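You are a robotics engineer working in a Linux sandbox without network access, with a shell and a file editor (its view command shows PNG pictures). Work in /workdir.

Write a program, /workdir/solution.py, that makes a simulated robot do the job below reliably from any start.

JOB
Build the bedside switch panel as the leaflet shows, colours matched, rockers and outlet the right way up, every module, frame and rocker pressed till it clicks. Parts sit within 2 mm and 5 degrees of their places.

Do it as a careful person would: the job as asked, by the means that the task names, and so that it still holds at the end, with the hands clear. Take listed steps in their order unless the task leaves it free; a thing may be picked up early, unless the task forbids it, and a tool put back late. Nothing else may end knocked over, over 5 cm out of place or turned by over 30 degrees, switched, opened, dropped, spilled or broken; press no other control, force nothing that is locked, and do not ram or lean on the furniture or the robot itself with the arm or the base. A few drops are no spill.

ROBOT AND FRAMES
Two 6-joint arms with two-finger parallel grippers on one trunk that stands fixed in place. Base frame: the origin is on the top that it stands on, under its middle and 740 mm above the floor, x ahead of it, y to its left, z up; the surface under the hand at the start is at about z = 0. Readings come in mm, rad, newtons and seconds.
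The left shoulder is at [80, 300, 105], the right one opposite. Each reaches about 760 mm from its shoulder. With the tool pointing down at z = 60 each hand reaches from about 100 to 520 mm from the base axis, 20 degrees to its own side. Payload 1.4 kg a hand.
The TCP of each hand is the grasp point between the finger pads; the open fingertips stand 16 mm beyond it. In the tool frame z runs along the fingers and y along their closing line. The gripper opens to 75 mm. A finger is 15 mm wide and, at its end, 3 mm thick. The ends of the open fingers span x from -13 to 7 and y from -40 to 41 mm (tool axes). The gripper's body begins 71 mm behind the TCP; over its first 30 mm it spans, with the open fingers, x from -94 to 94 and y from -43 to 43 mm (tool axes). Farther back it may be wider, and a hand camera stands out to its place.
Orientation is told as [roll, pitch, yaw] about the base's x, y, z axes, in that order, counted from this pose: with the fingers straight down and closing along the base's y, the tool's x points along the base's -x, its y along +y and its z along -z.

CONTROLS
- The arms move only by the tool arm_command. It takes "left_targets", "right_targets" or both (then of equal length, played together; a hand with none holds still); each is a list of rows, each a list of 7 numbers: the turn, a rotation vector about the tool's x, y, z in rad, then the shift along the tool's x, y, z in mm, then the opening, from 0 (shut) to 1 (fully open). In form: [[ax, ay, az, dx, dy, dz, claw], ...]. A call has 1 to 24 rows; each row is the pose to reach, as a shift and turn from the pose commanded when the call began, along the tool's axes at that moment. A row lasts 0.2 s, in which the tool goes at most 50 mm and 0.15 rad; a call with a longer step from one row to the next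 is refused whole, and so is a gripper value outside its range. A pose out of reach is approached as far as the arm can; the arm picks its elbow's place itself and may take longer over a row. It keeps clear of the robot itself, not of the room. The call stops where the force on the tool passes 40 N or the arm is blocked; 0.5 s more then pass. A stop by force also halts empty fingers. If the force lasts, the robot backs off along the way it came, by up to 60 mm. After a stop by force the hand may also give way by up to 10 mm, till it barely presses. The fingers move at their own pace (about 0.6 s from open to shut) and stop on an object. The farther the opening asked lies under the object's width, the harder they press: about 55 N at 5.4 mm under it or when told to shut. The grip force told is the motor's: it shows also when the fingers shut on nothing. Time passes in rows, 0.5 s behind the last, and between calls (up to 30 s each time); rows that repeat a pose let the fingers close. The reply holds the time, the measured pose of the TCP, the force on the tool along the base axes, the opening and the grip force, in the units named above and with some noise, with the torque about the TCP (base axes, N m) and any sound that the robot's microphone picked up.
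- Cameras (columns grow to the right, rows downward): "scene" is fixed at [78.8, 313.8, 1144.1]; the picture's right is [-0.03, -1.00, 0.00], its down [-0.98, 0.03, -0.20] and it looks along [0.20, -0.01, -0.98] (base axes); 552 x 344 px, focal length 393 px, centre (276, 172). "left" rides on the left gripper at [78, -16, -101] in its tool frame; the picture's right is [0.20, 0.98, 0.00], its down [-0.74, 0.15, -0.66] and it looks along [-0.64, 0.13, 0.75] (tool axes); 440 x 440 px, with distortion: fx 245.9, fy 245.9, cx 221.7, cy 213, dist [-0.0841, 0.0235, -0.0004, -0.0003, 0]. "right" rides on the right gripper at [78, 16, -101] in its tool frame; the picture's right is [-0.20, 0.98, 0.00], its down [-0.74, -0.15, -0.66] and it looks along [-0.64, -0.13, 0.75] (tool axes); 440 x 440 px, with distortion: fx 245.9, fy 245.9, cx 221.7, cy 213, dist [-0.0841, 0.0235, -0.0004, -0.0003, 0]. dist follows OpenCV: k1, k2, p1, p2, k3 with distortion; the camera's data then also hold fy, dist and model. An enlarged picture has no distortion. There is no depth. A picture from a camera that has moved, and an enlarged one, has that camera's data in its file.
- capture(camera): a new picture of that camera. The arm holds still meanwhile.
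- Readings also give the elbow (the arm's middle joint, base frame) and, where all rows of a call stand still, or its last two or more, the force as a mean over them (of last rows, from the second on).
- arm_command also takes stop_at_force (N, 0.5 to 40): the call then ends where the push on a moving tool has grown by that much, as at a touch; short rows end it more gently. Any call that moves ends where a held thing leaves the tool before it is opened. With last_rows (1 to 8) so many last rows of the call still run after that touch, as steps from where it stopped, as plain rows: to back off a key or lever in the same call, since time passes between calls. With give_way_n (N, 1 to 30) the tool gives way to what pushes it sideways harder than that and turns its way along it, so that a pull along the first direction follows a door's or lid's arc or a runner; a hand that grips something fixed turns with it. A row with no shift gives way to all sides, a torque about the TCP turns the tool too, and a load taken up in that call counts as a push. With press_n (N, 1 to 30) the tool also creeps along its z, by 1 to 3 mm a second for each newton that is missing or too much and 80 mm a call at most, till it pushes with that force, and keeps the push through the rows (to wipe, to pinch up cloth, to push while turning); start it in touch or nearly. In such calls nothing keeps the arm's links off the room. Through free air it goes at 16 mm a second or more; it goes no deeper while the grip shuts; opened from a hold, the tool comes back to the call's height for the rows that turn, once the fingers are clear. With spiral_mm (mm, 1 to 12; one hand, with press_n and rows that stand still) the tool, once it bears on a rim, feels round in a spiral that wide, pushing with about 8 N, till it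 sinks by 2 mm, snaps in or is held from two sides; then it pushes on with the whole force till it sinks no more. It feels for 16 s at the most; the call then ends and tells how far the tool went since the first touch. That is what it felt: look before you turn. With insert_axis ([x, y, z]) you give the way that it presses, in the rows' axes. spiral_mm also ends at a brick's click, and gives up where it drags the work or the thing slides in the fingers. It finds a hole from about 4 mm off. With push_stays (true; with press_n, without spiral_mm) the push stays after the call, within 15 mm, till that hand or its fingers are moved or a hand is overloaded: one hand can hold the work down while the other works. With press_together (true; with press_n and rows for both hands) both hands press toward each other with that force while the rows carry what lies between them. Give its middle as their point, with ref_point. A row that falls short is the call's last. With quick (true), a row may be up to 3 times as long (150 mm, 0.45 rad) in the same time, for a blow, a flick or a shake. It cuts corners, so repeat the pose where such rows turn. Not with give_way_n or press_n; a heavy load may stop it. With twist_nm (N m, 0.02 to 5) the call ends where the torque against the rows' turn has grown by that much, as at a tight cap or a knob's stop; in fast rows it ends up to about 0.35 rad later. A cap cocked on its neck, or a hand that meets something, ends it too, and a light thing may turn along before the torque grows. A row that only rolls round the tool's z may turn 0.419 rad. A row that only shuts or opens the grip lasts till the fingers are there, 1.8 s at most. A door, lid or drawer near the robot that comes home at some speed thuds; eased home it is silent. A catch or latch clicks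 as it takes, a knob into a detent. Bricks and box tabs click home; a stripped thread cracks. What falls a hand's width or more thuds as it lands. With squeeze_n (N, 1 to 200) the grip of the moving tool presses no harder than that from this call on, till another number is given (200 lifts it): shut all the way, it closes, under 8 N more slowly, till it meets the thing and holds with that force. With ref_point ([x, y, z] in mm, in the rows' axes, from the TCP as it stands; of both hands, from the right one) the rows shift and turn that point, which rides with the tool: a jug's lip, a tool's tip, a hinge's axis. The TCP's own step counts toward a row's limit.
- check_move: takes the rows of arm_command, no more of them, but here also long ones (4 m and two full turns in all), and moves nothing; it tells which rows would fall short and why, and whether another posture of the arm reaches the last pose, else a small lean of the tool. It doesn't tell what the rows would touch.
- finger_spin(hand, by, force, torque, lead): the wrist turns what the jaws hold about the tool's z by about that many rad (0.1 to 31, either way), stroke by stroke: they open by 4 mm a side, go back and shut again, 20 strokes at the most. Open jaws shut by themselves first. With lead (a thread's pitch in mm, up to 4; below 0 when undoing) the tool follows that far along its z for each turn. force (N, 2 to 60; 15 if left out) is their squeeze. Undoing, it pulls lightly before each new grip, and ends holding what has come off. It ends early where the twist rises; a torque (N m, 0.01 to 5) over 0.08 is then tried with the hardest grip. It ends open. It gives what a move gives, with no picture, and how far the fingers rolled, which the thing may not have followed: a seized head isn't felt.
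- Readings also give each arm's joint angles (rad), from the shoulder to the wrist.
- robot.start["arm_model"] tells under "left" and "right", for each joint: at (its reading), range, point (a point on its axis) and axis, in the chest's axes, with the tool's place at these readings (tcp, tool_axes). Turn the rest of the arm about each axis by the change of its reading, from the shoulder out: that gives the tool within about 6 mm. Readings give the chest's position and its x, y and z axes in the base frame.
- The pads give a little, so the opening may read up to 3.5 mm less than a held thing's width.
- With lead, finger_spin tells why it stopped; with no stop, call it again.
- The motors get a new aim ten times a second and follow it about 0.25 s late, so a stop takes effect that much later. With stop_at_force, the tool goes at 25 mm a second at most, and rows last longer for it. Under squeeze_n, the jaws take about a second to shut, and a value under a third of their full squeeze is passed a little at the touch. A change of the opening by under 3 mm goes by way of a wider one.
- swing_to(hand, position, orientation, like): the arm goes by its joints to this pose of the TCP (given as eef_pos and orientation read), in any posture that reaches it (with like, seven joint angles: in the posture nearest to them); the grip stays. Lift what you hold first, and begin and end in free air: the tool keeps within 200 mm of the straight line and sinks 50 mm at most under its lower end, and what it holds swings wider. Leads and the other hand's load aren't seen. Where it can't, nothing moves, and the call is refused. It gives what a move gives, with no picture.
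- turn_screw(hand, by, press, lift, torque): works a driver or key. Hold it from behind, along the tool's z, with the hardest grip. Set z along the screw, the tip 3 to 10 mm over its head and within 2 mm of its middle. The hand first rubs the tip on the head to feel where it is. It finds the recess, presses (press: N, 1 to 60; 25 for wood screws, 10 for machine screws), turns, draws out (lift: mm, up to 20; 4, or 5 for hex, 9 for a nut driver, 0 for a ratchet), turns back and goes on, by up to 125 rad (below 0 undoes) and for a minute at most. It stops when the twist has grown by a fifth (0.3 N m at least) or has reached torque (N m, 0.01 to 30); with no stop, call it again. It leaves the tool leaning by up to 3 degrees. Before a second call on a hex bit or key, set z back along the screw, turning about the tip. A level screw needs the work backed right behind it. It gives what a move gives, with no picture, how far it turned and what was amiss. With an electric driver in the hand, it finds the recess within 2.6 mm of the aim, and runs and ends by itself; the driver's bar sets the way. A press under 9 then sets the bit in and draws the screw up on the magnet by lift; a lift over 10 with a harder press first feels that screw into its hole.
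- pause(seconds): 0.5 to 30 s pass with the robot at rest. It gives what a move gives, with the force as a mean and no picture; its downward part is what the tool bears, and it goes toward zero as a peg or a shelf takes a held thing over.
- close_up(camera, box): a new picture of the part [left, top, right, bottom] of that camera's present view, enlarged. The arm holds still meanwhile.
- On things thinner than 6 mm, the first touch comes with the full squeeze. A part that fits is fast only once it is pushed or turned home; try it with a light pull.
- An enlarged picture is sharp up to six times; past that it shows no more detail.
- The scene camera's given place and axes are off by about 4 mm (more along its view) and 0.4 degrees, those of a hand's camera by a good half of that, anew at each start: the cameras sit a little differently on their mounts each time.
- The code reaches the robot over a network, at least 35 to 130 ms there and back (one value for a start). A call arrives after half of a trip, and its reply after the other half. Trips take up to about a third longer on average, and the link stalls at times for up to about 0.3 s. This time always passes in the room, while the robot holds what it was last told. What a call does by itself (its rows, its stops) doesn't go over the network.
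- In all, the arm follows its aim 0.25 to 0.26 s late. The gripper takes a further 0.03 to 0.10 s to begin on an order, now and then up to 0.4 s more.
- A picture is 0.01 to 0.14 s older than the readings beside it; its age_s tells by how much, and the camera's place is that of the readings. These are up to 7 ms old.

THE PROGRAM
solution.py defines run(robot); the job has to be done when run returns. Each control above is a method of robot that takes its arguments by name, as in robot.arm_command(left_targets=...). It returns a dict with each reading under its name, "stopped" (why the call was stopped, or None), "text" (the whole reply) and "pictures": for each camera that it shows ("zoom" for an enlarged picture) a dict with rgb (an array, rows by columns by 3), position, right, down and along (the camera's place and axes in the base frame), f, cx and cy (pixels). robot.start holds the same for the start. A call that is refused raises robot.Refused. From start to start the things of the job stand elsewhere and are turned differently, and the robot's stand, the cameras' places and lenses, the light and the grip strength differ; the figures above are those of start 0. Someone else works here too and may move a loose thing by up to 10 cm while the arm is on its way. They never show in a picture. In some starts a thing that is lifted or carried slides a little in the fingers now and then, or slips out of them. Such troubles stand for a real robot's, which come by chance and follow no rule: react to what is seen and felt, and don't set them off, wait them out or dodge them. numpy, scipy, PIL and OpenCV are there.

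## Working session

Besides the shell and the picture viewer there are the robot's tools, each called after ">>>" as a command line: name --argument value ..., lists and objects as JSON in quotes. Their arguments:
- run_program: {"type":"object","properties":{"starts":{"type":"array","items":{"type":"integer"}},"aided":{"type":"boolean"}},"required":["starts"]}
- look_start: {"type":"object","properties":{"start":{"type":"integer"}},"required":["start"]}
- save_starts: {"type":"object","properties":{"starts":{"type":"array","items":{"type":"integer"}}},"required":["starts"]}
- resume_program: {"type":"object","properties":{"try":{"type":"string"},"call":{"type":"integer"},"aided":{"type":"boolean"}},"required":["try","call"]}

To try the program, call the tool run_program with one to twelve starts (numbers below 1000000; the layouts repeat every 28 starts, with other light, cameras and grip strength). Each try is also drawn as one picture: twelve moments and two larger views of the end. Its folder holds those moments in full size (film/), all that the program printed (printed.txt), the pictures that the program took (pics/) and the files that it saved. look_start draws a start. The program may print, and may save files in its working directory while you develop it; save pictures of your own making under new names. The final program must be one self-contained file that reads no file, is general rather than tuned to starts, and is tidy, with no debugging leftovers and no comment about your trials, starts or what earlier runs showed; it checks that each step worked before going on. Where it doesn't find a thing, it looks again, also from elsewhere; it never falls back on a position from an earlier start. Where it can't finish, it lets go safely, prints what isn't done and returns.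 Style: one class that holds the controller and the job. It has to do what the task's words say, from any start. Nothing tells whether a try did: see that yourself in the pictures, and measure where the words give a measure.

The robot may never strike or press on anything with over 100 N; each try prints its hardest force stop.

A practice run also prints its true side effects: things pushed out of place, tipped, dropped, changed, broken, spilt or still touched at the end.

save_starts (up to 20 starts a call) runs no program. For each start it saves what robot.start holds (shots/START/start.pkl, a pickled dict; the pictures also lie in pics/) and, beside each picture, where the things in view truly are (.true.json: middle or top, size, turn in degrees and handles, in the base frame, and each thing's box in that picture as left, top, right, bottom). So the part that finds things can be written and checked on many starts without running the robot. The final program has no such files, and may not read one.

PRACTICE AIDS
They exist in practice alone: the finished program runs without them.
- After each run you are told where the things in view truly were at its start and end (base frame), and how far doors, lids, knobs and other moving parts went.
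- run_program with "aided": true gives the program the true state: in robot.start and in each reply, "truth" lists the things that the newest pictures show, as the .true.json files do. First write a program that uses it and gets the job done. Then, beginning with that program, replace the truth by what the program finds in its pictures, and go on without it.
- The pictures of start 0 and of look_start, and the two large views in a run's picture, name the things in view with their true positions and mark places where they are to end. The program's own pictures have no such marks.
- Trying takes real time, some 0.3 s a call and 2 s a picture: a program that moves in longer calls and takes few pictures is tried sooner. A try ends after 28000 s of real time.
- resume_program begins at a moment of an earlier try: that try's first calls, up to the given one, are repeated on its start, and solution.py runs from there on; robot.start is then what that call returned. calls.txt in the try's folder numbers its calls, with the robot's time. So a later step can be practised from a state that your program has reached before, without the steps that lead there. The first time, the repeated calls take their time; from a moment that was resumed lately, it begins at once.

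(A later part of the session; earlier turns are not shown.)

```bash
cd /workdir && cat src/p1.py && cat src/p2.py
```

```text
"""Builds the bedside switch panel: six modules, four cover frames, five rockers.

Lengths are in mm, angles in rad, forces in N. A pose is a 4 x 4 matrix in the base frame. A part's
own frame has its origin in the middle of its underside, y toward the panel's upper edge and z up.
"""
import re
from contextlib import suppress
from functools import lru_cache
from itertools import product
from types import SimpleNamespace as Record

import cv2
import numpy as np
from numpy.linalg import inv, norm
from scipy.linalg import block_diag
from scipy.spatial import ConvexHull, KDTree
from scipy.spatial.transform import Rotation

# ---------------------------------------------------------------------------------------- geometry

QUARTER = np.pi / 2
UP = np.array([0.0, 0.0, 1.0])


def rx(a):
    c, s = np.cos(a), np.sin(a)
    return np.array([[1, 0, 0], [0, c, -s], [0, s, c]])


def ry(a):
    c, s = np.cos(a), np.sin(a)
    return np.array([[c, 0, s], [0, 1, 0], [-s, 0, c]])


def rz(a):
    c, s = np.cos(a), np.sin(a)
    return np.array([[c, -s, 0], [s, c, 0], [0, 0, 1]])


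def unit(a):
    return a / np.maximum(norm(a, axis=-1, keepdims=True), 1e-9)


def pose(turn=None, place=(0, 0, 0)):
    T = np.eye(4)
    T[:3, 3] = place
    if turn is not None:
        T[:3, :3] = turn
    return T


def flat(x, y, yaw=0.0, z=0.0):
    """The pose of something that stands upright."""
    return pose(rz(yaw), (x, y, z))


def yaw_of(T):
    return np.arctan2(T[1, 0] - T[0, 1], T[0, 0] + T[1, 1])


def lean_of(T):
    """The angle between a pose's z axis and the vertical, up or down."""
    return np.arccos(min(abs(T[2, 2]), 1))


def lifted(T, height):
    return pose(place=height * UP) @ T


def apply(T, points):
    return np.asarray(points, float) @ T[:3, :3].T + T[:3, 3]


def nudge(T, step):
    """T shifted by step[:3] and turned about its origin by step[3:], both in the outer frame."""
    return pose(Rotation.from_rotvec(step[3:]).as_matrix() @ T[:3, :3], T[:3, 3] + step[:3])


def gap(A, B):
    """The step that nudges A onto B."""
    return np.r_[B[:3, 3] - A[:3, 3], Rotation.from_matrix(B[:3, :3] @ A[:3, :3].T).as_rotvec()]


def spread(T, shift, turn, pivot=None):
    """Covariance of a step of T: deviations along and about T's own axes, turning about pivot."""
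    K = np.kron(np.eye(2), T[:3, :3])
    if pivot is not None:
        K[:3, 3:] = np.cross(T[:3, :3].T, T[:3, 3] - pivot).T
    return K @ np.diag(np.r_[np.ones(3) * shift, np.ones(3) * turn] ** 2) @ K.T


# -------------------------------------------------------------------------------------- kinematics

HANDS = ("left", "right")
SIDE = {"left": 1, "right": -1}
ROOT = {hand: np.array([60.0, 300.0 * SIDE[hand], 105.0]) for hand in HANDS}
DOWN = np.diag([-1.0, 1.0, -1.0])
UPPER_ARM, FOREARM, WRIST = 264.0, np.array([245.0, 0.0, 60.0]), 74.0
TOOL = np.array([44.0, 0.0, 166.3])
LOWEST = np.array([-2.58, -1.535, 0.035 - QUARTER, -1.535 - QUARTER, -1.535, -2.059])
HIGHEST = np.array([2.58, 2.059, 3.054 - QUARTER, 1.535 - QUARTER, 1.535, 2.059])
STIFFNESS = np.array([80.0, 80.0, 80.0, 10.0, 10.0, 10.0]) * 1000  # N mm / rad
STRAIGHT = np.arctan2(FOREARM[2], FOREARM[0]) - QUARTER  # the elbow's angle when stretched
OPEN = 75.0
TIP = np.array([[-3.7, 0.0, 15.5], [6.8, 0.0, 15.5]])  # the corners of a fingertip
PAD = np.array([0.5, 0.0, 12.0])  # the point between the fingers by which parts are held


def chain(hand, q, shift=0.0):
    """Forward kinematics: a point on each joint's axis, the axes, and the tool's pose."""
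    yaw = rz(q[0])
    upper, fore, wrist = (yaw @ ry(a) for a in np.cumsum(q[1:4]))
    tool = wrist @ rx(q[4]) @ rz(q[5]) @ DOWN
    links = [ROOT[hand] + shift, 20 * yaw[:, 0], UPPER_ARM * upper[:, 2], fore @ FOREARM,
             -WRIST * wrist[:, 2], np.zeros(3)]
    points = np.cumsum(links, axis=0)
    axes = np.array([UP, yaw[:, 1], yaw[:, 1], yaw[:, 1], wrist[:, 0], -tool[:, 2]])
    return Record(points=points, axes=axes, tool=pose(tool, points[5] + tool @ TOOL))


def solve(hand, T):
    """Inverse kinematics with the elbow up; None where the pose is too far away."""
    w = T[:3, 3] - T[:3, :3] @ TOOL - ROOT[hand]
    yaw = np.arctan2(w[1], w[0])
    M = rz(-yaw) @ T[:3, :3] @ DOWN
    pitch = np.arctan2(M[0, 2], M[2, 2])
    r, z = np.hypot(w[0], w[1]) - 20 + WRIST * np.sin(pitch), w[2] + WRIST * np.cos(pitch)
    c = (UPPER_ARM ** 2 + r * r + z * z - FOREARM @ FOREARM) / (2 * UPPER_ARM * np.hypot(r, z))
    if abs(c) > 1:
        return None
    shoulder = QUARTER - np.arctan2(z, r) - np.arccos(c)
    fore = STRAIGHT + QUARTER - np.arctan2(z - UPPER_ARM * np.cos(shoulder),
                                           r - UPPER_ARM * np.sin(shoulder))
    return np.array([yaw, shoulder, fore - shoulder, pitch - fore,
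                     np.arcsin(np.clip(-M[1, 2], -1, 1)), np.arctan2(M[1, 0], M[1, 1])])


def slack(q):
    """How far the nearest joint is from its end, or the elbow from being too straight."""
    return -1.0 if q is None else min((q - LOWEST).min(), (HIGHEST - q).min(), q[2] - STRAIGHT - 0.2)


def yielding(hand, q, point):
    """How far the joints' aim must lie beyond q for the tool to bear down on a point with one newton."""
    arm = chain(hand, q)
    return -np.cross(arm.axes, point - arm.points)[:, 2] / STIFFNESS


def gravity_load(hand, q):
    """The arm's own weight on its shoulder and elbow, in N m, less that of a middling posture."""
    arm = chain(hand, q)
    p = arm.points
    centres = np.array([(p[1] + p[2]) / 2, (p[2] + p[3]) / 2, (p[3] + p[4]) / 2, p[4],
                        p[4] + 70 * arm.tool[:3, 2]])
    weights = np.array([1.2, 1.0, 0.45, 0.4, 0.8]) * 9.81e-3
    out = rz(q[0])[:, 0]
    return np.array([weights @ (centres - p[1]) @ out - 7.0, weights[1:] @ (centres[1:] - p[2]) @ out - 5.0])


def sensitivity(hand, q, point):
    """How six joint offsets, two compliances and a shift of the whole arm move what it holds at a point."""
    arm = chain(hand, q)
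    J = np.c_[np.cross(arm.axes, point - arm.points), arm.axes].T
    return np.c_[J, J[:, 1:3] * gravity_load(hand, q), np.eye(6, 3)]


def arm_doubt(hand):
    """The covariance of these errors. Amid the work they leave the TCP within millimetres of its reading."""
    T = pose(DOWN, (400, ROOT[hand][1], 110))
    K = np.diag(np.r_[np.radians([1.5, 1.3, 1.3, 3.0, 3.0, 3.0, 0.1, 0.2]), 3, 3, 3])
    K[8:, :8] = -sensitivity(hand, solve(hand, T), T[:3, 3])[:3, :8] @ K[:8, :8]
    return K @ K.T


def finger_edges(width):
    """Cross-sections of both fingers in the tool frame, from the tip to the root."""
    rows = [(13.4, -3.7, 0.0, 6.8, 1.7), (2.0, -14.5, 0.0, 6.9, 3.9), (-13.9, -29.1, 0.8, 6.8, 6.8),
            (-42.0, -53.7, 2.4, 7.2, 18.3), (-64.0, -72.0, 2.4, 7.2, 28.0)]
    return np.array([[[(x, side * (width / 2 + y), z) for x, y in
                       ((far, inner), (near, inner), (near, outer), (far, outer))]
                      for z, far, inner, near, outer in rows] for side in (-1, 1)])


@lru_cache(maxsize=None)
def hand_balls(hand, width):
    """Balls (x, y, z, radius) in the tool frame that outline the gripper and its camera."""
    rings = finger_edges(width)[:, :4]
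    fingers = np.concatenate([rings, (rings[:, 1:] + rings[:, :-1]) / 2], axis=1)[:, :, 2:].reshape(-1, 3)
    balls = [(*p, 2) for p in fingers]
    for side in (-1, 1):
        balls += [(x, side * (width / 2 + 16), -54, 11) for x in (-83, -55, -27, 0)]
        balls += [(x, side * 35, -72, 11) for x in (-83, -40, 0)]
    return np.array(balls + [(-44, 0, -105, 34), (88, -16 * SIDE[hand], -106, 20),
                             (45, -8 * SIDE[hand], -115, 8)], float)


def arm_balls(arm, tool_balls):
    """Balls that outline the wrist with what it carries, the base with the upper arm, and the forearm."""
    p, across, out = arm.points, arm.axes[3], arm.axes[4]
    around = np.arange(6) * np.pi / 3
    motor = p[4] + 82 * out + 25 * (np.outer(np.cos(around), across) + np.outer(np.sin(around), np.cross(out, across)))
    wrist = np.r_[np.c_[apply(arm.tool, tool_balls[:, :3]), tool_balls[:, 3]], np.c_[motor, np.full(6, 11)],
                  np.c_[[p[3], p[4], p[4] + 55 * out], np.full(3, 34)]]
    upper = np.c_[np.r_[np.linspace(p[0] - 90 * UP, p[0], 4), np.linspace(p[1], p[2], 8)], [42] * 4 + [62] + [42] * 7]
    return wrist, upper, np.c_[np.linspace(p[2], p[3], 8), np.full(8, 34)]


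def ball_distance(a, b):
    return (norm(a[:, None, :3] - b[:, :3], axis=2) - a[:, 3:] - b[:, 3]).min()


def block_distance(balls, T, size):
    """The least distance between balls and a block of this size that stands at pose T."""
    inside = np.abs(apply(inv(T), balls[:, :3]) - size[2] / 2 * UP) - np.asarray(size) / 2
    return (norm(np.maximum(inside, 0), axis=1) + np.minimum(inside.max(axis=1), 0) - balls[:, 3]).min()


# ------------------------------------------------------------------------------ shapes of the kit

COLOURS = {"wood": (128, 87, 50), "steel": (135, 130, 115), "base": (85, 28, 18),
           "cream": (195, 180, 135), "white": (200, 185, 155), "black": (28, 22, 16),
           "red": (175, 45, 32), "green": (62, 120, 55), "blue": (60, 90, 130),
           "yellow": (190, 135, 28), "grey": (92, 88, 76), "finger": (42, 36, 30)}
MATERIALS = list(COLOURS)
LOG_COLOURS = np.log(np.array(list(COLOURS.values())) + 8.0)

BOX_SIZE = (380.0, 120.0, 52.0)
PLATE = 52.0
GANGS = (-129.0, -43.0, 43.0, 129.0)
SLOTS = {"red": GANGS[0] - 11.4, "green": GANGS[0] + 11.4, "blue": GANGS[1] - 11.4,
         "yellow": GANGS[1] + 11.4, "grey": GANGS[2], "outlet": GANGS[3]}


def rect(x, y, width, length, turn=0.0):
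    corners = np.array([[-1, -1], [1, -1], [1, 1], [-1, 1]]) * [width / 2, length / 2]
    return corners @ rz(turn)[:2, :2].T + [x, y]


def prism(outline, bottom, top, colour, rounding=0.0):
    """A convex solid: its bounding planes and its edges. With top == bottom it is a print."""
    low = np.c_[outline, np.full(len(outline), bottom)]
    high = np.c_[outline, np.full(len(outline), max(top, bottom + 0.05))]
    after = np.roll(np.arange(len(low)), -1)
    normals = unit(np.cross(high[after] - high, UP))
    planes = np.r_[np.c_[normals, -(normals * high).sum(axis=1)],
                   [(0, 0, 1, -high[0, 2]), (0, 0, -1, bottom)]]
    edges = list(zip(high, high[after], normals + UP))
    if top > bottom:
        edges += zip(low, low[after], normals - UP)
        edges += zip(low[after], high[after], normals + normals[after])
    return Record(planes=planes, colour=MATERIALS.index(colour),
                  edges=[(a, b, -0.29 * rounding * out) for a, b, out in edges])


def convex(points, colour, edges=()):
    return Record(planes=np.unique(ConvexHull(points).equations.round(5), axis=0), corners=points,
                  colour=MATERIALS.index(colour), edges=[(a, b, np.zeros(3)) for a, b in edges])


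def shape(solids):
    """Solids packed for ray casting, with points along their edges one millimetre apart."""
    rows = [np.r_[a + t * unit(b - a), unit(b - a), inset] for solid in solids
            for a, b, inset in solid.edges for t in np.arange(1.2, norm(b - a) - 1.0)]
    rows = np.array(rows).reshape(-1, 9)
    return Record(planes=np.concatenate([s.planes for s in solids]),
                  counts=[len(s.planes) for s in solids], colours=np.array([s.colour for s in solids]),
                  points=rows[:, :3], tangents=rows[:, 3:6], insets=rows[:, 6:])


def joined(placed):
    """One shape from several (shape, pose) pairs."""
    def gather(pick):
        return np.concatenate([pick(m, T) for m, T in placed])
    return Record(planes=gather(lambda m, T: m.planes @ inv(T)), counts=gather(lambda m, T: m.counts),
                  colours=gather(lambda m, T: m.colours), points=gather(lambda m, T: apply(T, m.points)),
                  tangents=gather(lambda m, T: m.tangents @ T[:3, :3].T),
                  insets=gather(lambda m, T: m.insets @ T[:3, :3].T))


def cast(scene, origin, targets):
    """Depth, material and surface normal where rays toward the targets meet a shape."""
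    planes, first = scene.planes, np.r_[0, np.cumsum(scene.counts)[:-1]]
    slope = unit(targets - origin) @ planes[:, :3].T
    slope[np.abs(slope) < 1e-9] = 1e-9
    t = -(planes[:, :3] @ origin + planes[:, 3]) / slope
    inward = np.where(slope < 0, t, -1e9)
    enter = np.maximum.reduceat(inward, first, axis=1)
    leave = np.minimum.reduceat(np.where(slope > 0, t, 1e9), first, axis=1)
    enter = np.where((enter < leave) & (enter > 0), enter, 1e6)
    depth = enter.min(axis=1)
    face = np.abs(inward - depth[:, None]).argmin(axis=1)
    return depth, np.where(depth < 1e6, scene.colours[enter.argmin(axis=1)], 0), planes[face, :3]


def skin(model, size, step, least=0.0):
    """A shape and a margin of table, seen from above: for each material its points and its weight."""
    x, y = (np.arange(step / 2, side / 2 + 8, step) for side in size[:2])
    grid = np.stack(np.meshgrid(np.r_[-x, x], np.r_[-y, y], 0), axis=-1).reshape(-1, 3)
    depth, materials, _ = cast(model, 1e5 * UP, grid)
    grid[:, 2] = np.where(materials > 0, 1e5 - depth, size[2] - 4)
    shares = np.bincount(materials) / len(grid)
    weights = np.minimum(shares, 0.1) * (shares > least)
    return [(material, grid[materials == material], weight / weights.sum())
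            for material, weight in enumerate(weights) if weight]


def surface(model, size):
    """Points spread evenly over the outside of a shape, from its middle, with their materials and normals."""
    middle, step, rows = size[2] / 2 * UP, max(size) / 12, []
    ticks = [(np.arange(count) + 0.5 - count / 2) * side / count for side in size for count in [round(side / step)]]
    for axis in np.r_[np.eye(3), -np.eye(3)]:
        grid = np.stack(np.meshgrid(*[[0] if a else t for a, t in zip(axis, ticks)]), axis=-1).reshape(-1, 3)
        depth, materials, normals = cast(model, 1e5 * axis, grid + middle)
        rows.append(np.c_[1e5 * axis + depth[:, None] * unit(grid + middle - 1e5 * axis) - middle,
                          normals, materials][materials > 0])
    rows = np.concatenate(rows)
    return Record(points=rows[:, :3], normals=rows[:, 3:6], materials=rows[:, 6].astype(int))


def box_shape():
    length, width, base, hole = 346.4, 88.2, 20.0, 40.5
    holes = [(x, 42.3 if x in GANGS else 19.7) for x in SLOTS.values()]
    cuts = [-length / 2] + [x + side * w / 2 for x, w in holes for side in (-1, 1)] + [length / 2]
    solids = [prism(rect(0, side * (width + hole) / 4, length, (width - hole) / 2), base, PLATE, "steel", 0.3)
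              for side in (-1, 1)]
    solids += [prism(rect((a + b) / 2, 0, b - a, hole), base, PLATE, "steel", 0.3)
               for a, b in zip(cuts[::2], cuts[1::2])]
    solids += [prism(rect(x, 0, w, hole), base, PLATE - 27, "steel") for x, w in holes]
    solids += [prism(rect(x, -31.5, 15.75, 8.75), PLATE, PLATE, colour)
               for colour, x in SLOTS.items() if colour in COLOURS]
    return shape(solids + [prism(rect(0, 0, 378.5, 119), 0, base, "base", 1.5),
                           prism(rect(0, -52, 101, 11.8), base, base, "cream")])


def module_shape(colour, width):
    return shape([prism(rect(0, 0, width - 4.3, 39.2), 0.3, 23.8, "black"),
                  prism(rect(0, 0, 0.994 * width, 44.8), 23.8, 32, colour, 0.6),
                  prism(rect(0, 0, 10.3, 24.3), 32, 35.6, "white", 0.7)])


def outlet_shape():
    slots = ((6.35, 11, 0), (-6.35, 11, 0), (0, -2, 0), (7, -13, 0.525), (-7, -13, -0.525))
    return shape([prism(rect(0, 0, 40.7, 39.1), 1, 24.4, "black"),
                  prism(rect(0, 0, 45.1, 45.1), 24.4, 37, "cream", 1.1)]
                 + [prism(rect(x, y, 2, 7, turn), 37, 37, "black") for x, y, turn in slots])


def frame_shape():
    outer, inner = rect(0, 0, 84, 84), rect(0, 0, 46, 46)
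    return shape([prism(np.array([outer[k - 1], outer[k], inner[k], inner[k - 1]]), 0, 12, "cream", 1.0)
                  for k in range(4)])


def rocker_shape(colour, width):
    return shape([prism(rect(0, 0, width, 44.9), 0, 9.25, "cream", 1.3),
                  prism(rect(0, 10, width - 3.15, 21.6), 9.4, 9.4, colour),
                  prism(rect(0, 0, 11.3, 24.8), -0.05, -0.05, "white")])


def hand_solids(width):
    """The gripper as convex solids in the tool frame; only the fingers' front parts have edges."""
    solids = [convex(np.array([(x, y, z) for x in (-80, 7) for y in (-44, 44) for z in (-64, -100)]), "finger")]
    for rings in finger_edges(width):
        for k, (a, b) in enumerate(zip(rings, rings[1:])):
            edges = [(a[0], b[0]), (a[2], b[2])] * (k < 3) + [(a[0], a[1]), (a[1], a[2])] * (k == 0)
            solids.append(convex(np.r_[a, b], "finger", edges))
    return solids


# grip: the height on a part at which the fingers take it; span: their distance when they press it.
KINDS = {"module": dict(grip=27.0, span=31.0), "frame": dict(grip=7.0, span=63.0), "rocker": dict(grip=5.4, span=22.0)}
# A part's turn when it lies on each of its faces, and the flips that it takes from there to stand upright.
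STANCES = np.array([np.eye(3), ry(QUARTER), ry(-QUARTER), rx(QUARTER), rx(-QUARTER), rx(np.pi)])
FLIPS = (0, 1, 1, 1, 1, 2)
TILTS = (0.0, 0.2, -0.2, 0.4, -0.4, 0.55, -0.55, 0.7, 0.85, -0.7)  # of the fingers, about their closing line
SKEWS = [(yaw, roll) for roll in (0, 0.25, -0.25) for yaw in (0, 0.25, -0.25, 0.5, -0.5, 0.8, -0.8)]


def finger_pose(turn, tilt, height, offset=0.0):
    """The tool over a part's middle, or beside it along the closing line, with its tips at this height."""
    R = rz(turn * QUARTER) @ ry(-tilt) @ DOWN
    x, y, _ = R @ ([0, offset, 0] - PAD)
    return pose(R, (x, y, height - (TIP @ R.T)[:, 2].min()))


def resting(part, R, x, y):
    """The pose of a part that touches the table with this turn, its middle over (x, y)."""
    return pose(R, (*((x, y) - R[:2] @ part.middle), -(part.corners @ R[2]).min()))


def levelled(part, T):
    """The pose nearest to T in which a part lies flat on one of its faces."""
    stance = max(part.stances, key=lambda stance: stance[2] @ T[2, :3])
    R = rz(yaw_of(T[:3, :3] @ stance.T)) @ stance
    return pose(R, apply(T, part.middle) - R @ part.middle)


def landings(part, grip):
    """How a part can be set down with the tool at pose grip on it, the fewest flips from upright first.

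    Where the hand would meet the table, the part is let go leaning a little and drops onto its face.
    """
    balls = hand_balls("left", OPEN)
    balls = balls[balls[:, 3] > 2]
    centres, options = apply(grip, balls[:, :3]), []
    for flips, stance in zip(FLIPS, part.stances):
        if abs(stance[2] @ grip[:3, 1]) < 0.45 and stance[2] @ grip[:3, 2] < -0.3:
            for lean in (0, 0.1, -0.1, 0.18, -0.18, 0.26, -0.26):
                R = stance @ Rotation.from_rotvec(lean * grip[:3, 1]).as_matrix()
                if (centres @ R[2] - balls[:, 3]).min() - (part.corners @ R[2]).min() > 7:
                    options.append(Record(flips=flips, stance=stance, turn=R))
                    break
    return options


def grasps(part):
    """The tool's poses on a part for each of its stances, with the flips that are left after setting it down."""
    found = []
    for stance, turn, tilt in product(part.stances, range(4), TILTS):
        closing = np.abs(rz(turn * QUARTER)[:, 1] @ stance)
        point = part.middle if closing[2] > 0.5 else part.grip * UP
        width, offsets = (19, (-32.5, 32.5)) if part.kind == "frame" else (round(closing @ part.size), (0,))
        for offset in offsets:
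            T = pose(stance.T, point) @ finger_pose(turn, tilt, -1.0, offset)
            found.append(Record(T=T, width=width, flips=min((way.flips for way in landings(part, T)), default=3)))
    return found


def make_part(name, kind, model, size, face, seat, turns, heights):
    """face: the height of the face that is pressed; seat: its pose in the box; turns: the quarter turns
    that leave it the same; heights: those above its seat at which it is clear of its neighbours (entry),
    under which it is past their rims (inside), and down to which it slides without force (low)."""
    part = Record(name=name, kind=kind, shape=model, size=size, face=face, seat=seat, turns=turns, **KINDS[kind],
                  **dict(zip(("entry", "inside", "low"), heights)), stances=STANCES[:1 if kind == "frame" else 6],
                  middle=size[2] / 2 * UP, corners=np.array(list(product((-0.5, 0.5), (-0.5, 0.5), (0, 1)))) * size,
                  skin=skin(model, size, 1.0 if name == "outlet" else 2.0), surface=surface(model, size),
                  pose=None, sighting=None, last_seen=None, tried=[], box=None, presses=0, placed=False, seated=False)
    part.grasps = grasps(part)
    return part


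def kit():
    """The parts in the leaflet's order."""
    switches = [(colour, 45.0 if x in GANGS else 22.0, x, colour in ("green", "yellow"))
                for colour, x in SLOTS.items() if colour != "outlet"]
    parts = [make_part(f"{colour} module", "module", module_shape(colour, width), (width, 45, 36), 32,
                       flat(x, 0, 0, PLATE - 24), (0, 2), (31 if second else 24, 18, 14.5))
             for colour, width, x, second in switches]
    parts += [make_part("outlet", "module", outlet_shape(), (45, 45, 37), 37,
                        flat(SLOTS["outlet"], 0, 0, PLATE - 24), (0,), (24, 18, 14.5))]
    parts += [make_part(f"frame {k + 1}", "frame", frame_shape(), (84, 84, 12), 12,
                        flat(x, 0, 0, PLATE), (0, 1, 2, 3), (13, 10.5, 7) if x == SLOTS["outlet"] else (13, 5.5, 2))
              for k, x in enumerate(GANGS)]
    parts += [make_part(f"{colour} rocker", "rocker", rocker_shape(colour, width), (width, 44, 10), 9.5,
                        flat(x, 0, 0, PLATE + 8), (0,), (10, 6.5, 0) if second else (4, 4.5, 0))
              for colour, width, x, second in switches]
    return parts
```

```bash
cd /workdir && cat tail.py && cat lab.py && cat x5.py && cat res.py && cat ed.py && cat around.sh
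```

```text
# ---- development logging (not part of the final program)
import pickle, time, traceback, os, sys
np.set_printoptions(precision=2, suppress=True, linewidth=200)
NAMES={'red switch module':'red module','green switch module':'green module','blue switch module':'blue module','yellow switch module':'yellow module','grey switch module':'grey module','outlet module':'outlet','do-not-disturb rocker':'red rocker','make-up-room rocker':'green rocker','bed lamp rocker':'blue rocker','desk lamp rocker':'yellow rocker','master rocker':'grey rocker','switch box':'box'}
class Dev: f=None; b=None; truth={}; frames=[]; views=[]; calls=0; t=0; fits=[]; depth=0; t0=time.time()
def log(*a):
    Dev.f.write('%4d %5.0f '%(Dev.calls,Dev.t)+'  '*Dev.depth+' '.join(str(x) for x in a)+'\n'); Dev.f.flush()
def note_truth(r):
    if r.get('truth'):
        fr=[t for t in r['truth'] if t['name']=='cover frame']
        Dev.frames=fr or Dev.frames
        for t in r['truth']:
            if t['name'] in NAMES: Dev.truth[NAMES[t['name']]]=t
def vs_truth(name,T):
    if T is None: return 'None'
    t=Dev.truth.get(name)
    if name.startswith('frame') and Dev.frames: t=min(Dev.frames,key=lambda t:norm(np.array(t['centre'][:2])-T[:2,3]))
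    s='(%.0f %.0f %.0f %.0fdeg up %.2f)'%(*T[:3,3],np.degrees(yaw_of(T)),T[2,2])
    T=T@pose(place=(0,0,6 if name.startswith('frame') else 5 if 'rocker' in name else 18))
    if t:
        m=90 if name.startswith('frame') else 180 if 'module' in name else 360
        s+=' err %.1f %.1f %.1fdeg foot %.0f tilt %s'%(*(T[:2,3]-t['centre'][:2]),(np.degrees(yaw_of(T))-t['yaw']+m/2)%m-m/2,t['foot_top_z'][0],t['tilt'])
    return s
class Spy:
    def __init__(s,r): s.r=r; s.start=r.start; s.Refused=r.Refused; note_truth(r.start)
    def __getattr__(s,n):
        def call(**k):
            Dev.calls+=1
            try: r=getattr(s.r,n)(**k)
            except s.Refused as e: log('REFUSED',n,e); raise
            Dev.t=r.get('t',Dev.t); note_truth(r)
            odd={a:b for a,b in r.items() if not a.startswith(('left_','right_','chest')) and 'joints allow' not in a and 'of its own' not in a and a not in ('t','text','pictures','truth','taken','head pan, tilt','stops so far') and b is not None and not (n=='check_move' and 'short' not in r['text'])}
            if odd: log('!',n,str(odd)[:400])
            return r
        return call
_fit,_likeness=fit,likeness
def fit(view,model,guess,cov,others=(),front=None,**k):
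    r=_fit(view,model,guess,cov,others,front,**k); g=gap(guess,r.T)
    log('fit v%d n%d score %.2f len %.0f step'%(getattr(view,'no',-1),len(model.points),r.score,r.length),g[:3].round(1),np.degrees(g[3:]).round(1))
    if hasattr(view,'no'): Dev.views[view.no]['fits'].append(dict(T=r.T,guess=guess,cov=cov,n=len(model.points),score=r.score,pixels=getattr(r,'pixels',[]),found=getattr(r,'found',[]),covariance=r.covariance,tool=view.tool,eye=view.T.copy()))
    return r
def likeness(view,part,T):
    r=_likeness(view,part,T); log('likeness',part.name,'%.2f'%r); return r
def brief(x):
    if isinstance(x,np.ndarray): return '(%.0f %.0f %.0f)'%tuple(x[:3,3]) if x.shape==(4,4) else str(x.round(2))
    if isinstance(x,Record): return getattr(x,'name','v%s'%getattr(x,'no',''))
    return str(x) if isinstance(x,(str,int,float,bool,type(None))) else '.'
def wrap(name,after=None,enter=True):
    f=getattr(PanelBuilder,name,None)
    if f is None: return
    def g(self,*a,**k):
        if enter: log(name,*map(brief,a)); Dev.depth+=1
        try: r=f(self,*a,**k)
        except Exception as e:
            if enter: log('raised',repr(e)[:200])
            raise
        finally:
            if enter: Dev.depth-=1
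        if after: after(self,r,*a,**k)
        return r
    setattr(PanelBuilder,name,g)
def a_look(b,v,hand,*a,**k):
    v.no=len(Dev.views); arm=b.arms[hand]
    Dev.views.append(dict(no=v.no,call=Dev.calls,hand=hand,q=b.posture(hand),w=b.width(hand),rgb=v.rgb.astype(np.uint8),f=v.f,centre=v.centre,k=v.k,T=v.T.copy(),mount=v.mount.copy(),tool=v.tool,fits=[],truth=dict(Dev.truth),frames=list(Dev.frames),state=b.state.copy(),doubt=b.doubt.copy(),load=arm.load and arm.load.name,held=getattr(arm,'held',None),seated=[p.name for p in b.parts if p.seated]))
    d=Dev.views[-1]; cv2.imwrite('view%03d.png'%v.no,d.pop('rgb')[...,::-1])
    log('look v%d'%v.no,hand,'f %.0f'%v.f)
def a_settle(b,r,hand,T,*a,**k):
    g=gap(T,b.tool(hand)); log('settled miss',g[:3].round(1),np.degrees(g[3:]).round(1))
def a_stroke(b,r,hand,T,h,f,p,*a,**k):
    g=gap(T,b.tool(hand)); log('stroke to h %.1f F %.1f: at'%(np.ravel(h)[-1],np.ravel(f)[-1]),g[:3].round(1),np.degrees(g[3:]).round(1),'force',b.reply[hand+'_contact_force'],'w',b.width(hand))
def a_load(b,r,hand,*a,**k):
    arm=b.arms[hand]; g=gap(inv(arm.load.tried[-1].grasp.T),arm.held); log('held off',g[:3].round(1),np.degrees(g[3:]).round(1))
wrap('look',a_look,False); wrap('settle',a_settle,False); wrap('stroke',a_stroke,False); wrap('sight_load',a_load,False)
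wrap('learn',lambda b,r,*a:log('box',vs_truth('box',b.box),'errs',np.degrees(b.state[ERRORS[b.active]][:8]).round(1),b.state[ERRORS[b.active]][8:].round()),False)
wrap('recognise',lambda b,r,v,p,*a,**k:log('recognise',p.name,r and '%.2f'%r.merit,vs_truth(p.name,r and r.seen)),False)
wrap('note',lambda b,r,s:log('note',s.part.name,'%.2f'%s.merit,vs_truth(s.part.name,s.part.pose)),False)
wrap('measure_mount',lambda b,r,h:log('mount',b.arms[h].shift),False)
wrap('grip',lambda b,r,h,o:log('grip',o,'->',b.width(h)),False)
wrap('travel',lambda b,r,h,q,*a,**k:log('travelled',h,q.round(2),b.tool(h)[:3,3].round()),False)
wrap('best_way',lambda b,r,ways,T,bl,*a:a or r and log('way',r.hand,'z',r.grip[:3,2],'y',r.grip[:3,1],'at',r.grip[:3,3].round(),'open',r.opening,'effort %.1f rest %.1f'%(r.effort,r.rest)),False)
for n in ('survey','take','put_down','insert','press','line_up','finish','lose','resync','inspect','search','hunt','deliver','approach','free_spot','scan'): wrap(n)
_run=run
def run(robot):
    Dev.f=open('dev.txt','w')
    try: _run(Spy(robot))
    except Exception: log(traceback.format_exc()); print(traceback.format_exc()[-600:])
    finally:
        log('real time %.0f cpu %.0f'%(time.time()-Dev.t0,time.process_time())); pickle.dump(Dev.views,open('views.pkl','wb'))

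# ---- snap laboratory
def quick_setup(robot,names):
    Dev.f=open('dev.txt','w'); b=PanelBuilder(Spy(robot))
    any(b.overviews(12))
    T0={t['name']:t for t in robot.start['truth']}; fr=[t for t in robot.start['truth'] if t['name']=='cover frame']
    for p in b.parts:
        t=(fr.pop() if fr else None) if p.kind=='frame' else Dev.truth.get(p.name)
        if t: p.pose=flat(*t['centre'][:2],np.radians(t['yaw']))
    b.set_limits()
    P={p.name:p for p in b.parts}
    frames=sorted((p.pose for p in b.parts if p.kind=='frame' and p.pose is not None),key=lambda T:-T[1,3]); b.choose_frame=lambda part:None
    for k,T in enumerate(frames): P['frame %d'%(k+1)].pose=T
    for n in names: b.seat(P[n])
    return b,P
def heard(b):
    s=''.join(x[0].upper() for x in b.sounds); b.sounds=[]; return s
def zs(b,h,*names):
    b.robot.close_up(camera=h,box=[120,150,320,350]); return [Dev.truth[n]['centre'][2] for n in names]
def fetch(b,part):
    """Brings the part lined up over its place; gives hand, T, centre."""
    for _ in range(12):
        arm=b.arms[b.active]
        try:
            if not arm.load: b.advance(part); continue
            h=b.active; effort,goal=b.seating(h,part,inv(arm.held),round(arm.width),b.obstacles(h))
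            if effort>5: b.deliver(h); continue
            b.travel(h,b.reach(h,lifted(b.box@goal@inv(arm.held),part.entry+16),lean=True))
            view=b.sight_load(h,[(b.panel(),b.box)]); box=b.sight_box(view,(part.shape,view.tool@arm.held))
            box=b.line_up(h,goal,box)
            return h,box@goal@inv(arm.held),(box@goal)[:3,3]
        except RuntimeError as e: print('trouble',e)
def drop_in(b,h,T,c,h0,width):
    b.stroke(h,T,np.r_[np.arange(8,h0,-1.1),h0],0.3,c); z=gap(T,b.tool(h))[2]
    b.grip(h,width+8.5); b.stroke(h,T,[6,12,18],0,c)
    return z
def from_truth(robot,h,seated=()):
    """A builder at a resumed moment: the box from truth, refined by a look."""
    Dev.f=open('dev.txt','w'); b=PanelBuilder(Spy(Restart(robot))); b.active=h
    b.robot.capture(camera='scene'); b.robot.capture(camera=h)
    t=Dev.truth['box']; b.state[BOX]=*t['centre'][:2],np.radians(t['yaw']); b.box_found=True; b.doubt[BOX,BOX]=np.diag([1,1,.01])**2
    for p in b.parts: p.seated=p.name in seated
    for a in HANDS: b.arms[a].opening=b.width(a); b.arms[a].parked=a!=h
    b.limits=Record(left=b.box[1,3]+380,right=b.box[1,3]-380,far=520)
    return b,{p.name:p for p in b.parts}
def full(b,h,*names):
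    b.robot.close_up(camera=h,box=[120,150,320,350])
    return [(n,Dev.truth[n]['centre'],Dev.truth[n]['foot_top_z'],Dev.truth[n]['tilt']) for n in names]+[(f['centre'],f['foot_top_z']) for f in Dev.frames if f['centre'][2]>30]
def pull_nub(b,h,P):
    part=P['grey module']; box=None
    for k in range(3):
        b.travel(h,b.reach(h,lifted(b.box@part.seat@finger_pose(0,0,33),30)),26); box=b.sight_box(b.look(h,(b.box@part.seat)[:3,3],100)); print('box',box is not None)
    T=min((box@part.seat@finger_pose(t,0,32.3) for t in (1,3)),key=lambda T:-slack(b.aim(h,T))); c=(box@part.seat)[:3,3]
    b.travel(h,b.reach(h,lifted(T,30)),26); box=b.sight_box(b.look(h,c,100)); T=min((box@part.seat@finger_pose(t,0,32.3) for t in (1,3)),key=lambda T:-slack(b.aim(h,T)))
    b.settle(h,lifted(T,12)); b.stroke(h,T,np.linspace(10,0,7),1.5,c); b.grip(h,0); print('nub',b.width(h),heard(b),full(b,h,'grey module'))
    for F in (1,2,4,6,8,11,14,18,22):
        b.stroke(h,T,[0],-F,c); s=heard(b); z=gap(T,b.tool(h))[2]; print('   pull',F,'z %.1f'%z,b.reply[h+'_contact_force'][2],s)
        if s or z>6: break
    print(full(b,h,'grey module'))
    for F in (0,2,3,4,5,6,8,10,12,15,18,22):
        b.stroke(h,T,[0],F,c); s=heard(b); z=gap(T,b.tool(h))[2]; print('   push',F,'z %.1f'%z,b.reply[h+'_contact_force'][2],s)
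        if s: break
    b.stroke(h,T,[0],1,c); print(heard(b),full(b,h,'grey module'))
class Restart:
    def __init__(s,r):
        s.r=r; s.Refused=r.Refused; s.start=dict(r.start); pics={}
        for h in HANDS: pics[h]=r.capture(camera=h)['pictures'][h]
        s.start['pictures']=pics
    def __getattr__(s,n): return getattr(s.r,n)
def unjam(b,h,T,c):
    """Twist and pull."""
    pad=apply(lifted(T,13),PAD)
    def turned(a,z): return pose(place=pad)@nudge(pose(),np.r_[0,0,0,a*UP])@pose(place=-pad)@lifted(T,z)
    b.stroke(h,T,[10,10],0,c)
    for a in (0.08,0.14):
        b.move(h,[b.reach(h,turned(a,10))]*3); print('   twist',a,np.degrees(gap(T,b.tool(h))[3:]).round(1),b.reply[h+'_wrist_torque'],heard(b))
    for F in (3,6,9,12,15,18):
        b.stroke(h,turned(0.14,10),[0],-F,c); s=heard(b); z=gap(T,b.tool(h))[2]; print('   pull',F,'z %.1f'%z,b.reply[h+'_contact_force'],b.reply[h+'_wrist_torque'],s)
        if s or z>20: break
    b.stroke(h,T,[18,18],0,c); print('  after',heard(b),full(b,h,'grey module','grey rocker'))
def run(robot):
    b,P=quick_setup(robot,['grey module','frame 3']); part=P['grey rocker']
    h,T,c=fetch(b,part); arm=b.arms[h]; w=arm.width; arm.load=None; heard(b)
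    top=lifted(T,4.1)
    for trial in range(6):
        z=drop_in(b,h,T,c,3,w); print('trial',trial,'call',Dev.calls,'let go at %.1f'%z,heard(b),zs(b,h,'grey module','grey rocker'))
        b.move(h,[b.reach(h,lifted(top,14))],22); b.settle(h,lifted(top,10),tolerance=2)
        b.stroke(h,top,np.linspace(8,2,6),0,c); s=''; out=[]
        for F in (1,2,3,4,5,6,7,8,10,12,15,20):
            b.stroke(h,top,[1],F,c); s=heard(b); out.append('%.1f:%.1f%s'%(gap(top,b.tool(h))[2],b.reply[h+'_contact_force'][2],s))
            if s: break
        b.stroke(h,top,0,[14,22],c); out.append('/'+heard(b)); b.stroke(h,top,[0,0,0,8,14],[11,4,0,0,0],c); out.append('/'+heard(b)); print('  pressed',*out,zs(b,h,'grey module','grey rocker'))
        b.move(h,[b.reach(h,lifted(T,16))],w+9); b.settle(h,lifted(T,12),tolerance=1); b.stroke(h,T,np.linspace(10,0,7),0.8,c); b.grip(h,0)
        s=''.join(out); out=['%.1f'%b.width(h),heard(b)]
        if 'P' not in s:
            for F in (2,4,6,8,10,13,16,20):
                b.stroke(h,T,[0],-F,c); s2=heard(b); out.append('%.1f:%.1f%s'%(gap(T,b.tool(h))[2],b.reply[h+'_contact_force'][2],s2))
                if s2 or gap(T,b.tool(h))[2]>8: break
        b.stroke(h,T,[12,12],0,c); zz=zs(b,h,'grey module','grey rocker'); print('  pulled',*out,heard(b),zz,'call',Dev.calls)
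        if zz[0]>50: return unjam(b,h,T,c)
        b.settle(h,lifted(T,9))

# ---- resume helper
class Restart:
    def __init__(s,r):
        s.r=r; s.Refused=r.Refused; s.start=dict(r.start); pics={}
        for h in HANDS: pics[h]=r.capture(camera=h)['pictures'][h]
        s.start['pictures']=pics
    def __getattr__(s,n): return getattr(s.r,n)
def restore(robot,runname,call):
    import re as _re
    Dev.f=open('dev.txt','w')
    b=PanelBuilder(Spy(Restart(robot)))
    V=[v for v in pickle.load(open('/workdir/runs/%s/views.pkl'%runname,'rb')) if v['call']<=call]; v=V[-1]
    b.state,b.doubt,b.box_found,b.active=v['state'].copy(),v['doubt'].copy(),True,v['hand']
    for p in b.parts: p.seated=p.name in v['seated']
    for h in HANDS:
        arm=b.arms[h]; mine=[w for w in V if w['hand']==h]; arm.opening=b.width(h)
        if len(mine)>2: arm.calibrated=True; arm.shift=mine[-1]['mount'][:3,3]-arm.lens.T[:3,3]
        arm.parked=h!=b.active
    b.limits=Record(left=b.box[1,3]+380,right=b.box[1,3]-380,far=520)
    return b,v
def tell(b,hand,T,tag):
    g=gap(T,b.tool(hand)); print(tag,'at',g[:3].round(1),'F',b.reply[hand+'_contact_force'],'w',b.width(hand),b.reply.get('heard'))
def truth(b,hand,*names):
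    r=b.robot.capture(camera=hand); print('   ',[(n,Dev.truth[n]['centre'],Dev.truth[n]['tilt']) for n in names if n in Dev.truth])
import glob
def sub(old,new,count=1):
    hits=[p for p in sorted(glob.glob('src/p?.py')) if old in open(p).read()]
    assert len(hits)==1,(len(hits),old)
    s=open(hits[0]).read(); assert count==0 or s.count(old)==count,(s.count(old),old)
    open(hits[0],'w').write(s.replace(old,new))
#!/bin/bash
# around.sh run pattern before after [nth]
d=$(ls -d runs/$1* | tail -1); grep -Ev "${X:-likeness}" $d/dev.txt > /tmp/x.txt; n=$(grep -n "$2" /tmp/x.txt | sed -n "${5:-1}p" | cut -d: -f1); sed -n "$((n-$3)),$((n+$4))p" /tmp/x.txt | cut -c1-${W:-150}
```

```bash
cd /workdir && grep -h "heard" runs/02[5-7]_*/dev.txt | sed -E 's/^ *[0-9]+ +[0-9]+ +//' | sed -E "s/'stopped'.*//" | cut -c1-90 | sort | uniq -c | sort -rn | head -20; X="likeness|fit " W=230 ./around.sh 027_start70 "missed it" 22 30
```

```text
    456 ! arm_command {'heard': 'snap'}
     20 ! arm_command {'heard': 'thud'}
     13 ! arm_command {'heard': 'snap, pop'}
      3 ! arm_command {'heard': 'pop'}
      1 ! arm_command {'heard': 'pop, pop'}
      1 ! arm_command {
 374   934       look v86 left f 385
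 374   934       held off [-1.1 -0.3 -0.5] [ 0.2  0.8 -0.3]
 375   938     ! arm_command {'heard': 'snap'}
 375   938     stroke to h 0.0 F 3.0: at [-0.6  0.  -0.5] [-0.4  0.1 -0.1] force [-0.1, 0.2, 2.7] w 43.5
 376   940     grip 51.7 -> 51.3
 377   941     stroke to h 18.0 F 0.0: at [-0.2  0.6 16.5] [ 0.   0.4 -0. ] force [-0.2, -0.4, 0.0] w 51.3
 377   941 press green rocker 22
 377   941   approach green rocker (303 61 -0)
 379   948   settled miss [-0.3 -0.1  0.4] [-0.2 -0.1 -0. ]
 380   951   stroke to h 0.0 F 22.0: at [-3.4 -2.6 -3.4] [-1.   1.2  0.2] force [-0.5, 0.6, 18.3] w 22.3
 381   953   stroke to h 16.0 F 0.0: at [-0.9  0.  13.9] [-0.4  0.2  0. ] force [-0.4, 0.8, -0.8] w 22.3
 381   953 take blue rocker
 381   953   way right z [ 0.46  0.25 -0.85] y [ 0.48 -0.88  0.  ] at [-6. -3. 20.] open 75 effort 9.8 rest 4.7
 383   960   travelled left [ 0.   -0.45 -0.7  -0.12  0.    0.  ] [222. 300. 463.]
 386   967   travelled right [ 0.16  0.01  0.82 -0.38  0.19 -0.39] [ 150. -236.   45.]
 387   967   look v87 right f 577
 387   967   recognise blue rocker 1.98 (140 -240 5 133deg up 1.00) err -0.7 2.1 -0.8deg foot 0 tilt 0
 387   967   note blue rocker 1.98 (140 -241 0 133deg up 1.00) err -0.8 1.3 -0.8deg foot 0 tilt 0
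 389   978   settled miss [-0.2 -0.4  0.4] [ 0.4 -0.1  0. ]
 390   980   stroke to h 0.0 F 0.8: at [ 2.1 -0.2 -0.5] [ 0.1 -0.7  0. ] force [-0.2, -0.1, 0.5] w 75.0
 391   982   grip 0 -> 0.0
 392   984   grip 75 -> 74.6
 392   984   raised RuntimeError('the fingers missed it')
 392   984 take blue rocker
 392   984   way right z [ 0.37  0.36 -0.85] y [ 0.7  -0.72  0.  ] at [-5. -5. 20.] open 66 effort 11.5 rest 5.0
 393   984   ! check_move {'right hand would fall short': "row 5 (row 5: the arm would meet the robot's body; short by 6.0 mm and 0.0 rad; another posture of the arm reaches the last pose)"}
 394   984   ! check_move {'right hand would fall short': "row 5 (row 5: the arm would meet the robot's body; short by 6.0 mm and 0.0 rad; another posture of the arm reaches the last pose)"}
 395   984   ! check_move {'right hand would fall short': "row 5 (row 5: the arm would meet the robot's body; short by 6.0 mm and 0.0 rad; another posture of the arm reaches the last pose)"}
 396   984   ! check_move {'right hand would fall short': "row 5 (row 5: the arm would meet the robot's body; short by 6.0 mm and 0.0 rad; another posture of the arm reaches the last pose)"}
 396   984   raised RuntimeError('the arm would meet the robot there')
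 396   984 take blue rocker
 396   984   way right z [ 0.03  0.46 -0.89] y [ 0.85 -0.48 -0.22] at [-1. -6. 20.] open 57 effort 14.6 rest 7.3
 397   984   ! check_move {'right hand would fall short': "row 5 (row 5: the arm would meet the robot's body; short by 6.0 mm and 0.0 rad; another posture of the arm reaches the last pose)"}
 398   984   ! check_move {'right hand would fall short': "row 5 (row 5: the arm would meet the robot's body; short by 6.0 mm and 0.0 rad; another posture of the arm reaches the last pose)"}
 399   984   ! check_move {'right hand would fall short': "row 5 (row 5: the arm would meet the robot's body; short by 6.0 mm and 0.0 rad; another posture of the arm reaches the last pose)"}
 400   984   ! check_move {'right hand would fall short': "row 5 (row 5: the arm would meet the robot's body; short by 6.0 mm and 0.0 rad; another posture of the arm reaches the last pose)"}
 401   993   ! arm_command {'right hand out of reach, approached as far as the arm can': "row 5 (row 5: the arm would meet the robot's body; short by 7.0 mm and 0.0 rad)"}
 401   993   raised RuntimeError('right arm: right hand out of reach, approached as far as the arm can')
 401   993 take blue rocker
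 401   993   way right z [-0.09  0.51 -0.86] y [ 0.94 -0.25 -0.24] at [ 1. -6. 20.] open 50 effort 17.4 rest 9.6
 401   993   resync right
 402   993     REFUSED swing_to it found no way there; nothing moved
 403   993   ! check_move {'right hand would fall short': "row 1 (row 1: the arm would meet the robot's body; short by 8.0 mm and 0.0 rad; another posture of the arm reaches the last pose)"}
 404   993   ! check_move {'right hand would fall short': "row 1 (row 1: the arm would meet the robot's body; short by 8.0 mm and 0.0 rad; another posture of the arm reaches the last pose)"}
 405   993   ! check_move {'right hand would fall short': "row 1 (row 1: the arm would meet the robot's body; short by 8.0 mm and 0.0 rad; another posture of the arm reaches the last pose)"}
 406   993   ! check_move {'right hand would fall short': "row 1 (row 1: the arm would meet the robot's body; short by 8.0 mm and 0.0 rad; another posture of the arm reaches the last pose)"}
 406   993   resync right
 407   993     REFUSED swing_to it found no way there; nothing moved
 408   999   ! arm_command {'right hand out of reach, approached as far as the arm can': "row 1 (row 1: the arm would meet the robot's body; short by 9.0 mm and 0.0 rad)"}
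 408   999   raised RuntimeError('right arm: right hand out of reach, approached as far as the arm can')
 408   999 take blue rocker
 408   999   way right z [-0.09  0.51 -0.86] y [ 0.94 -0.25 -0.24] at [ 1. -6. 20.] open 50 effort 20.0 rest 11.9
 408   999   resync right
```

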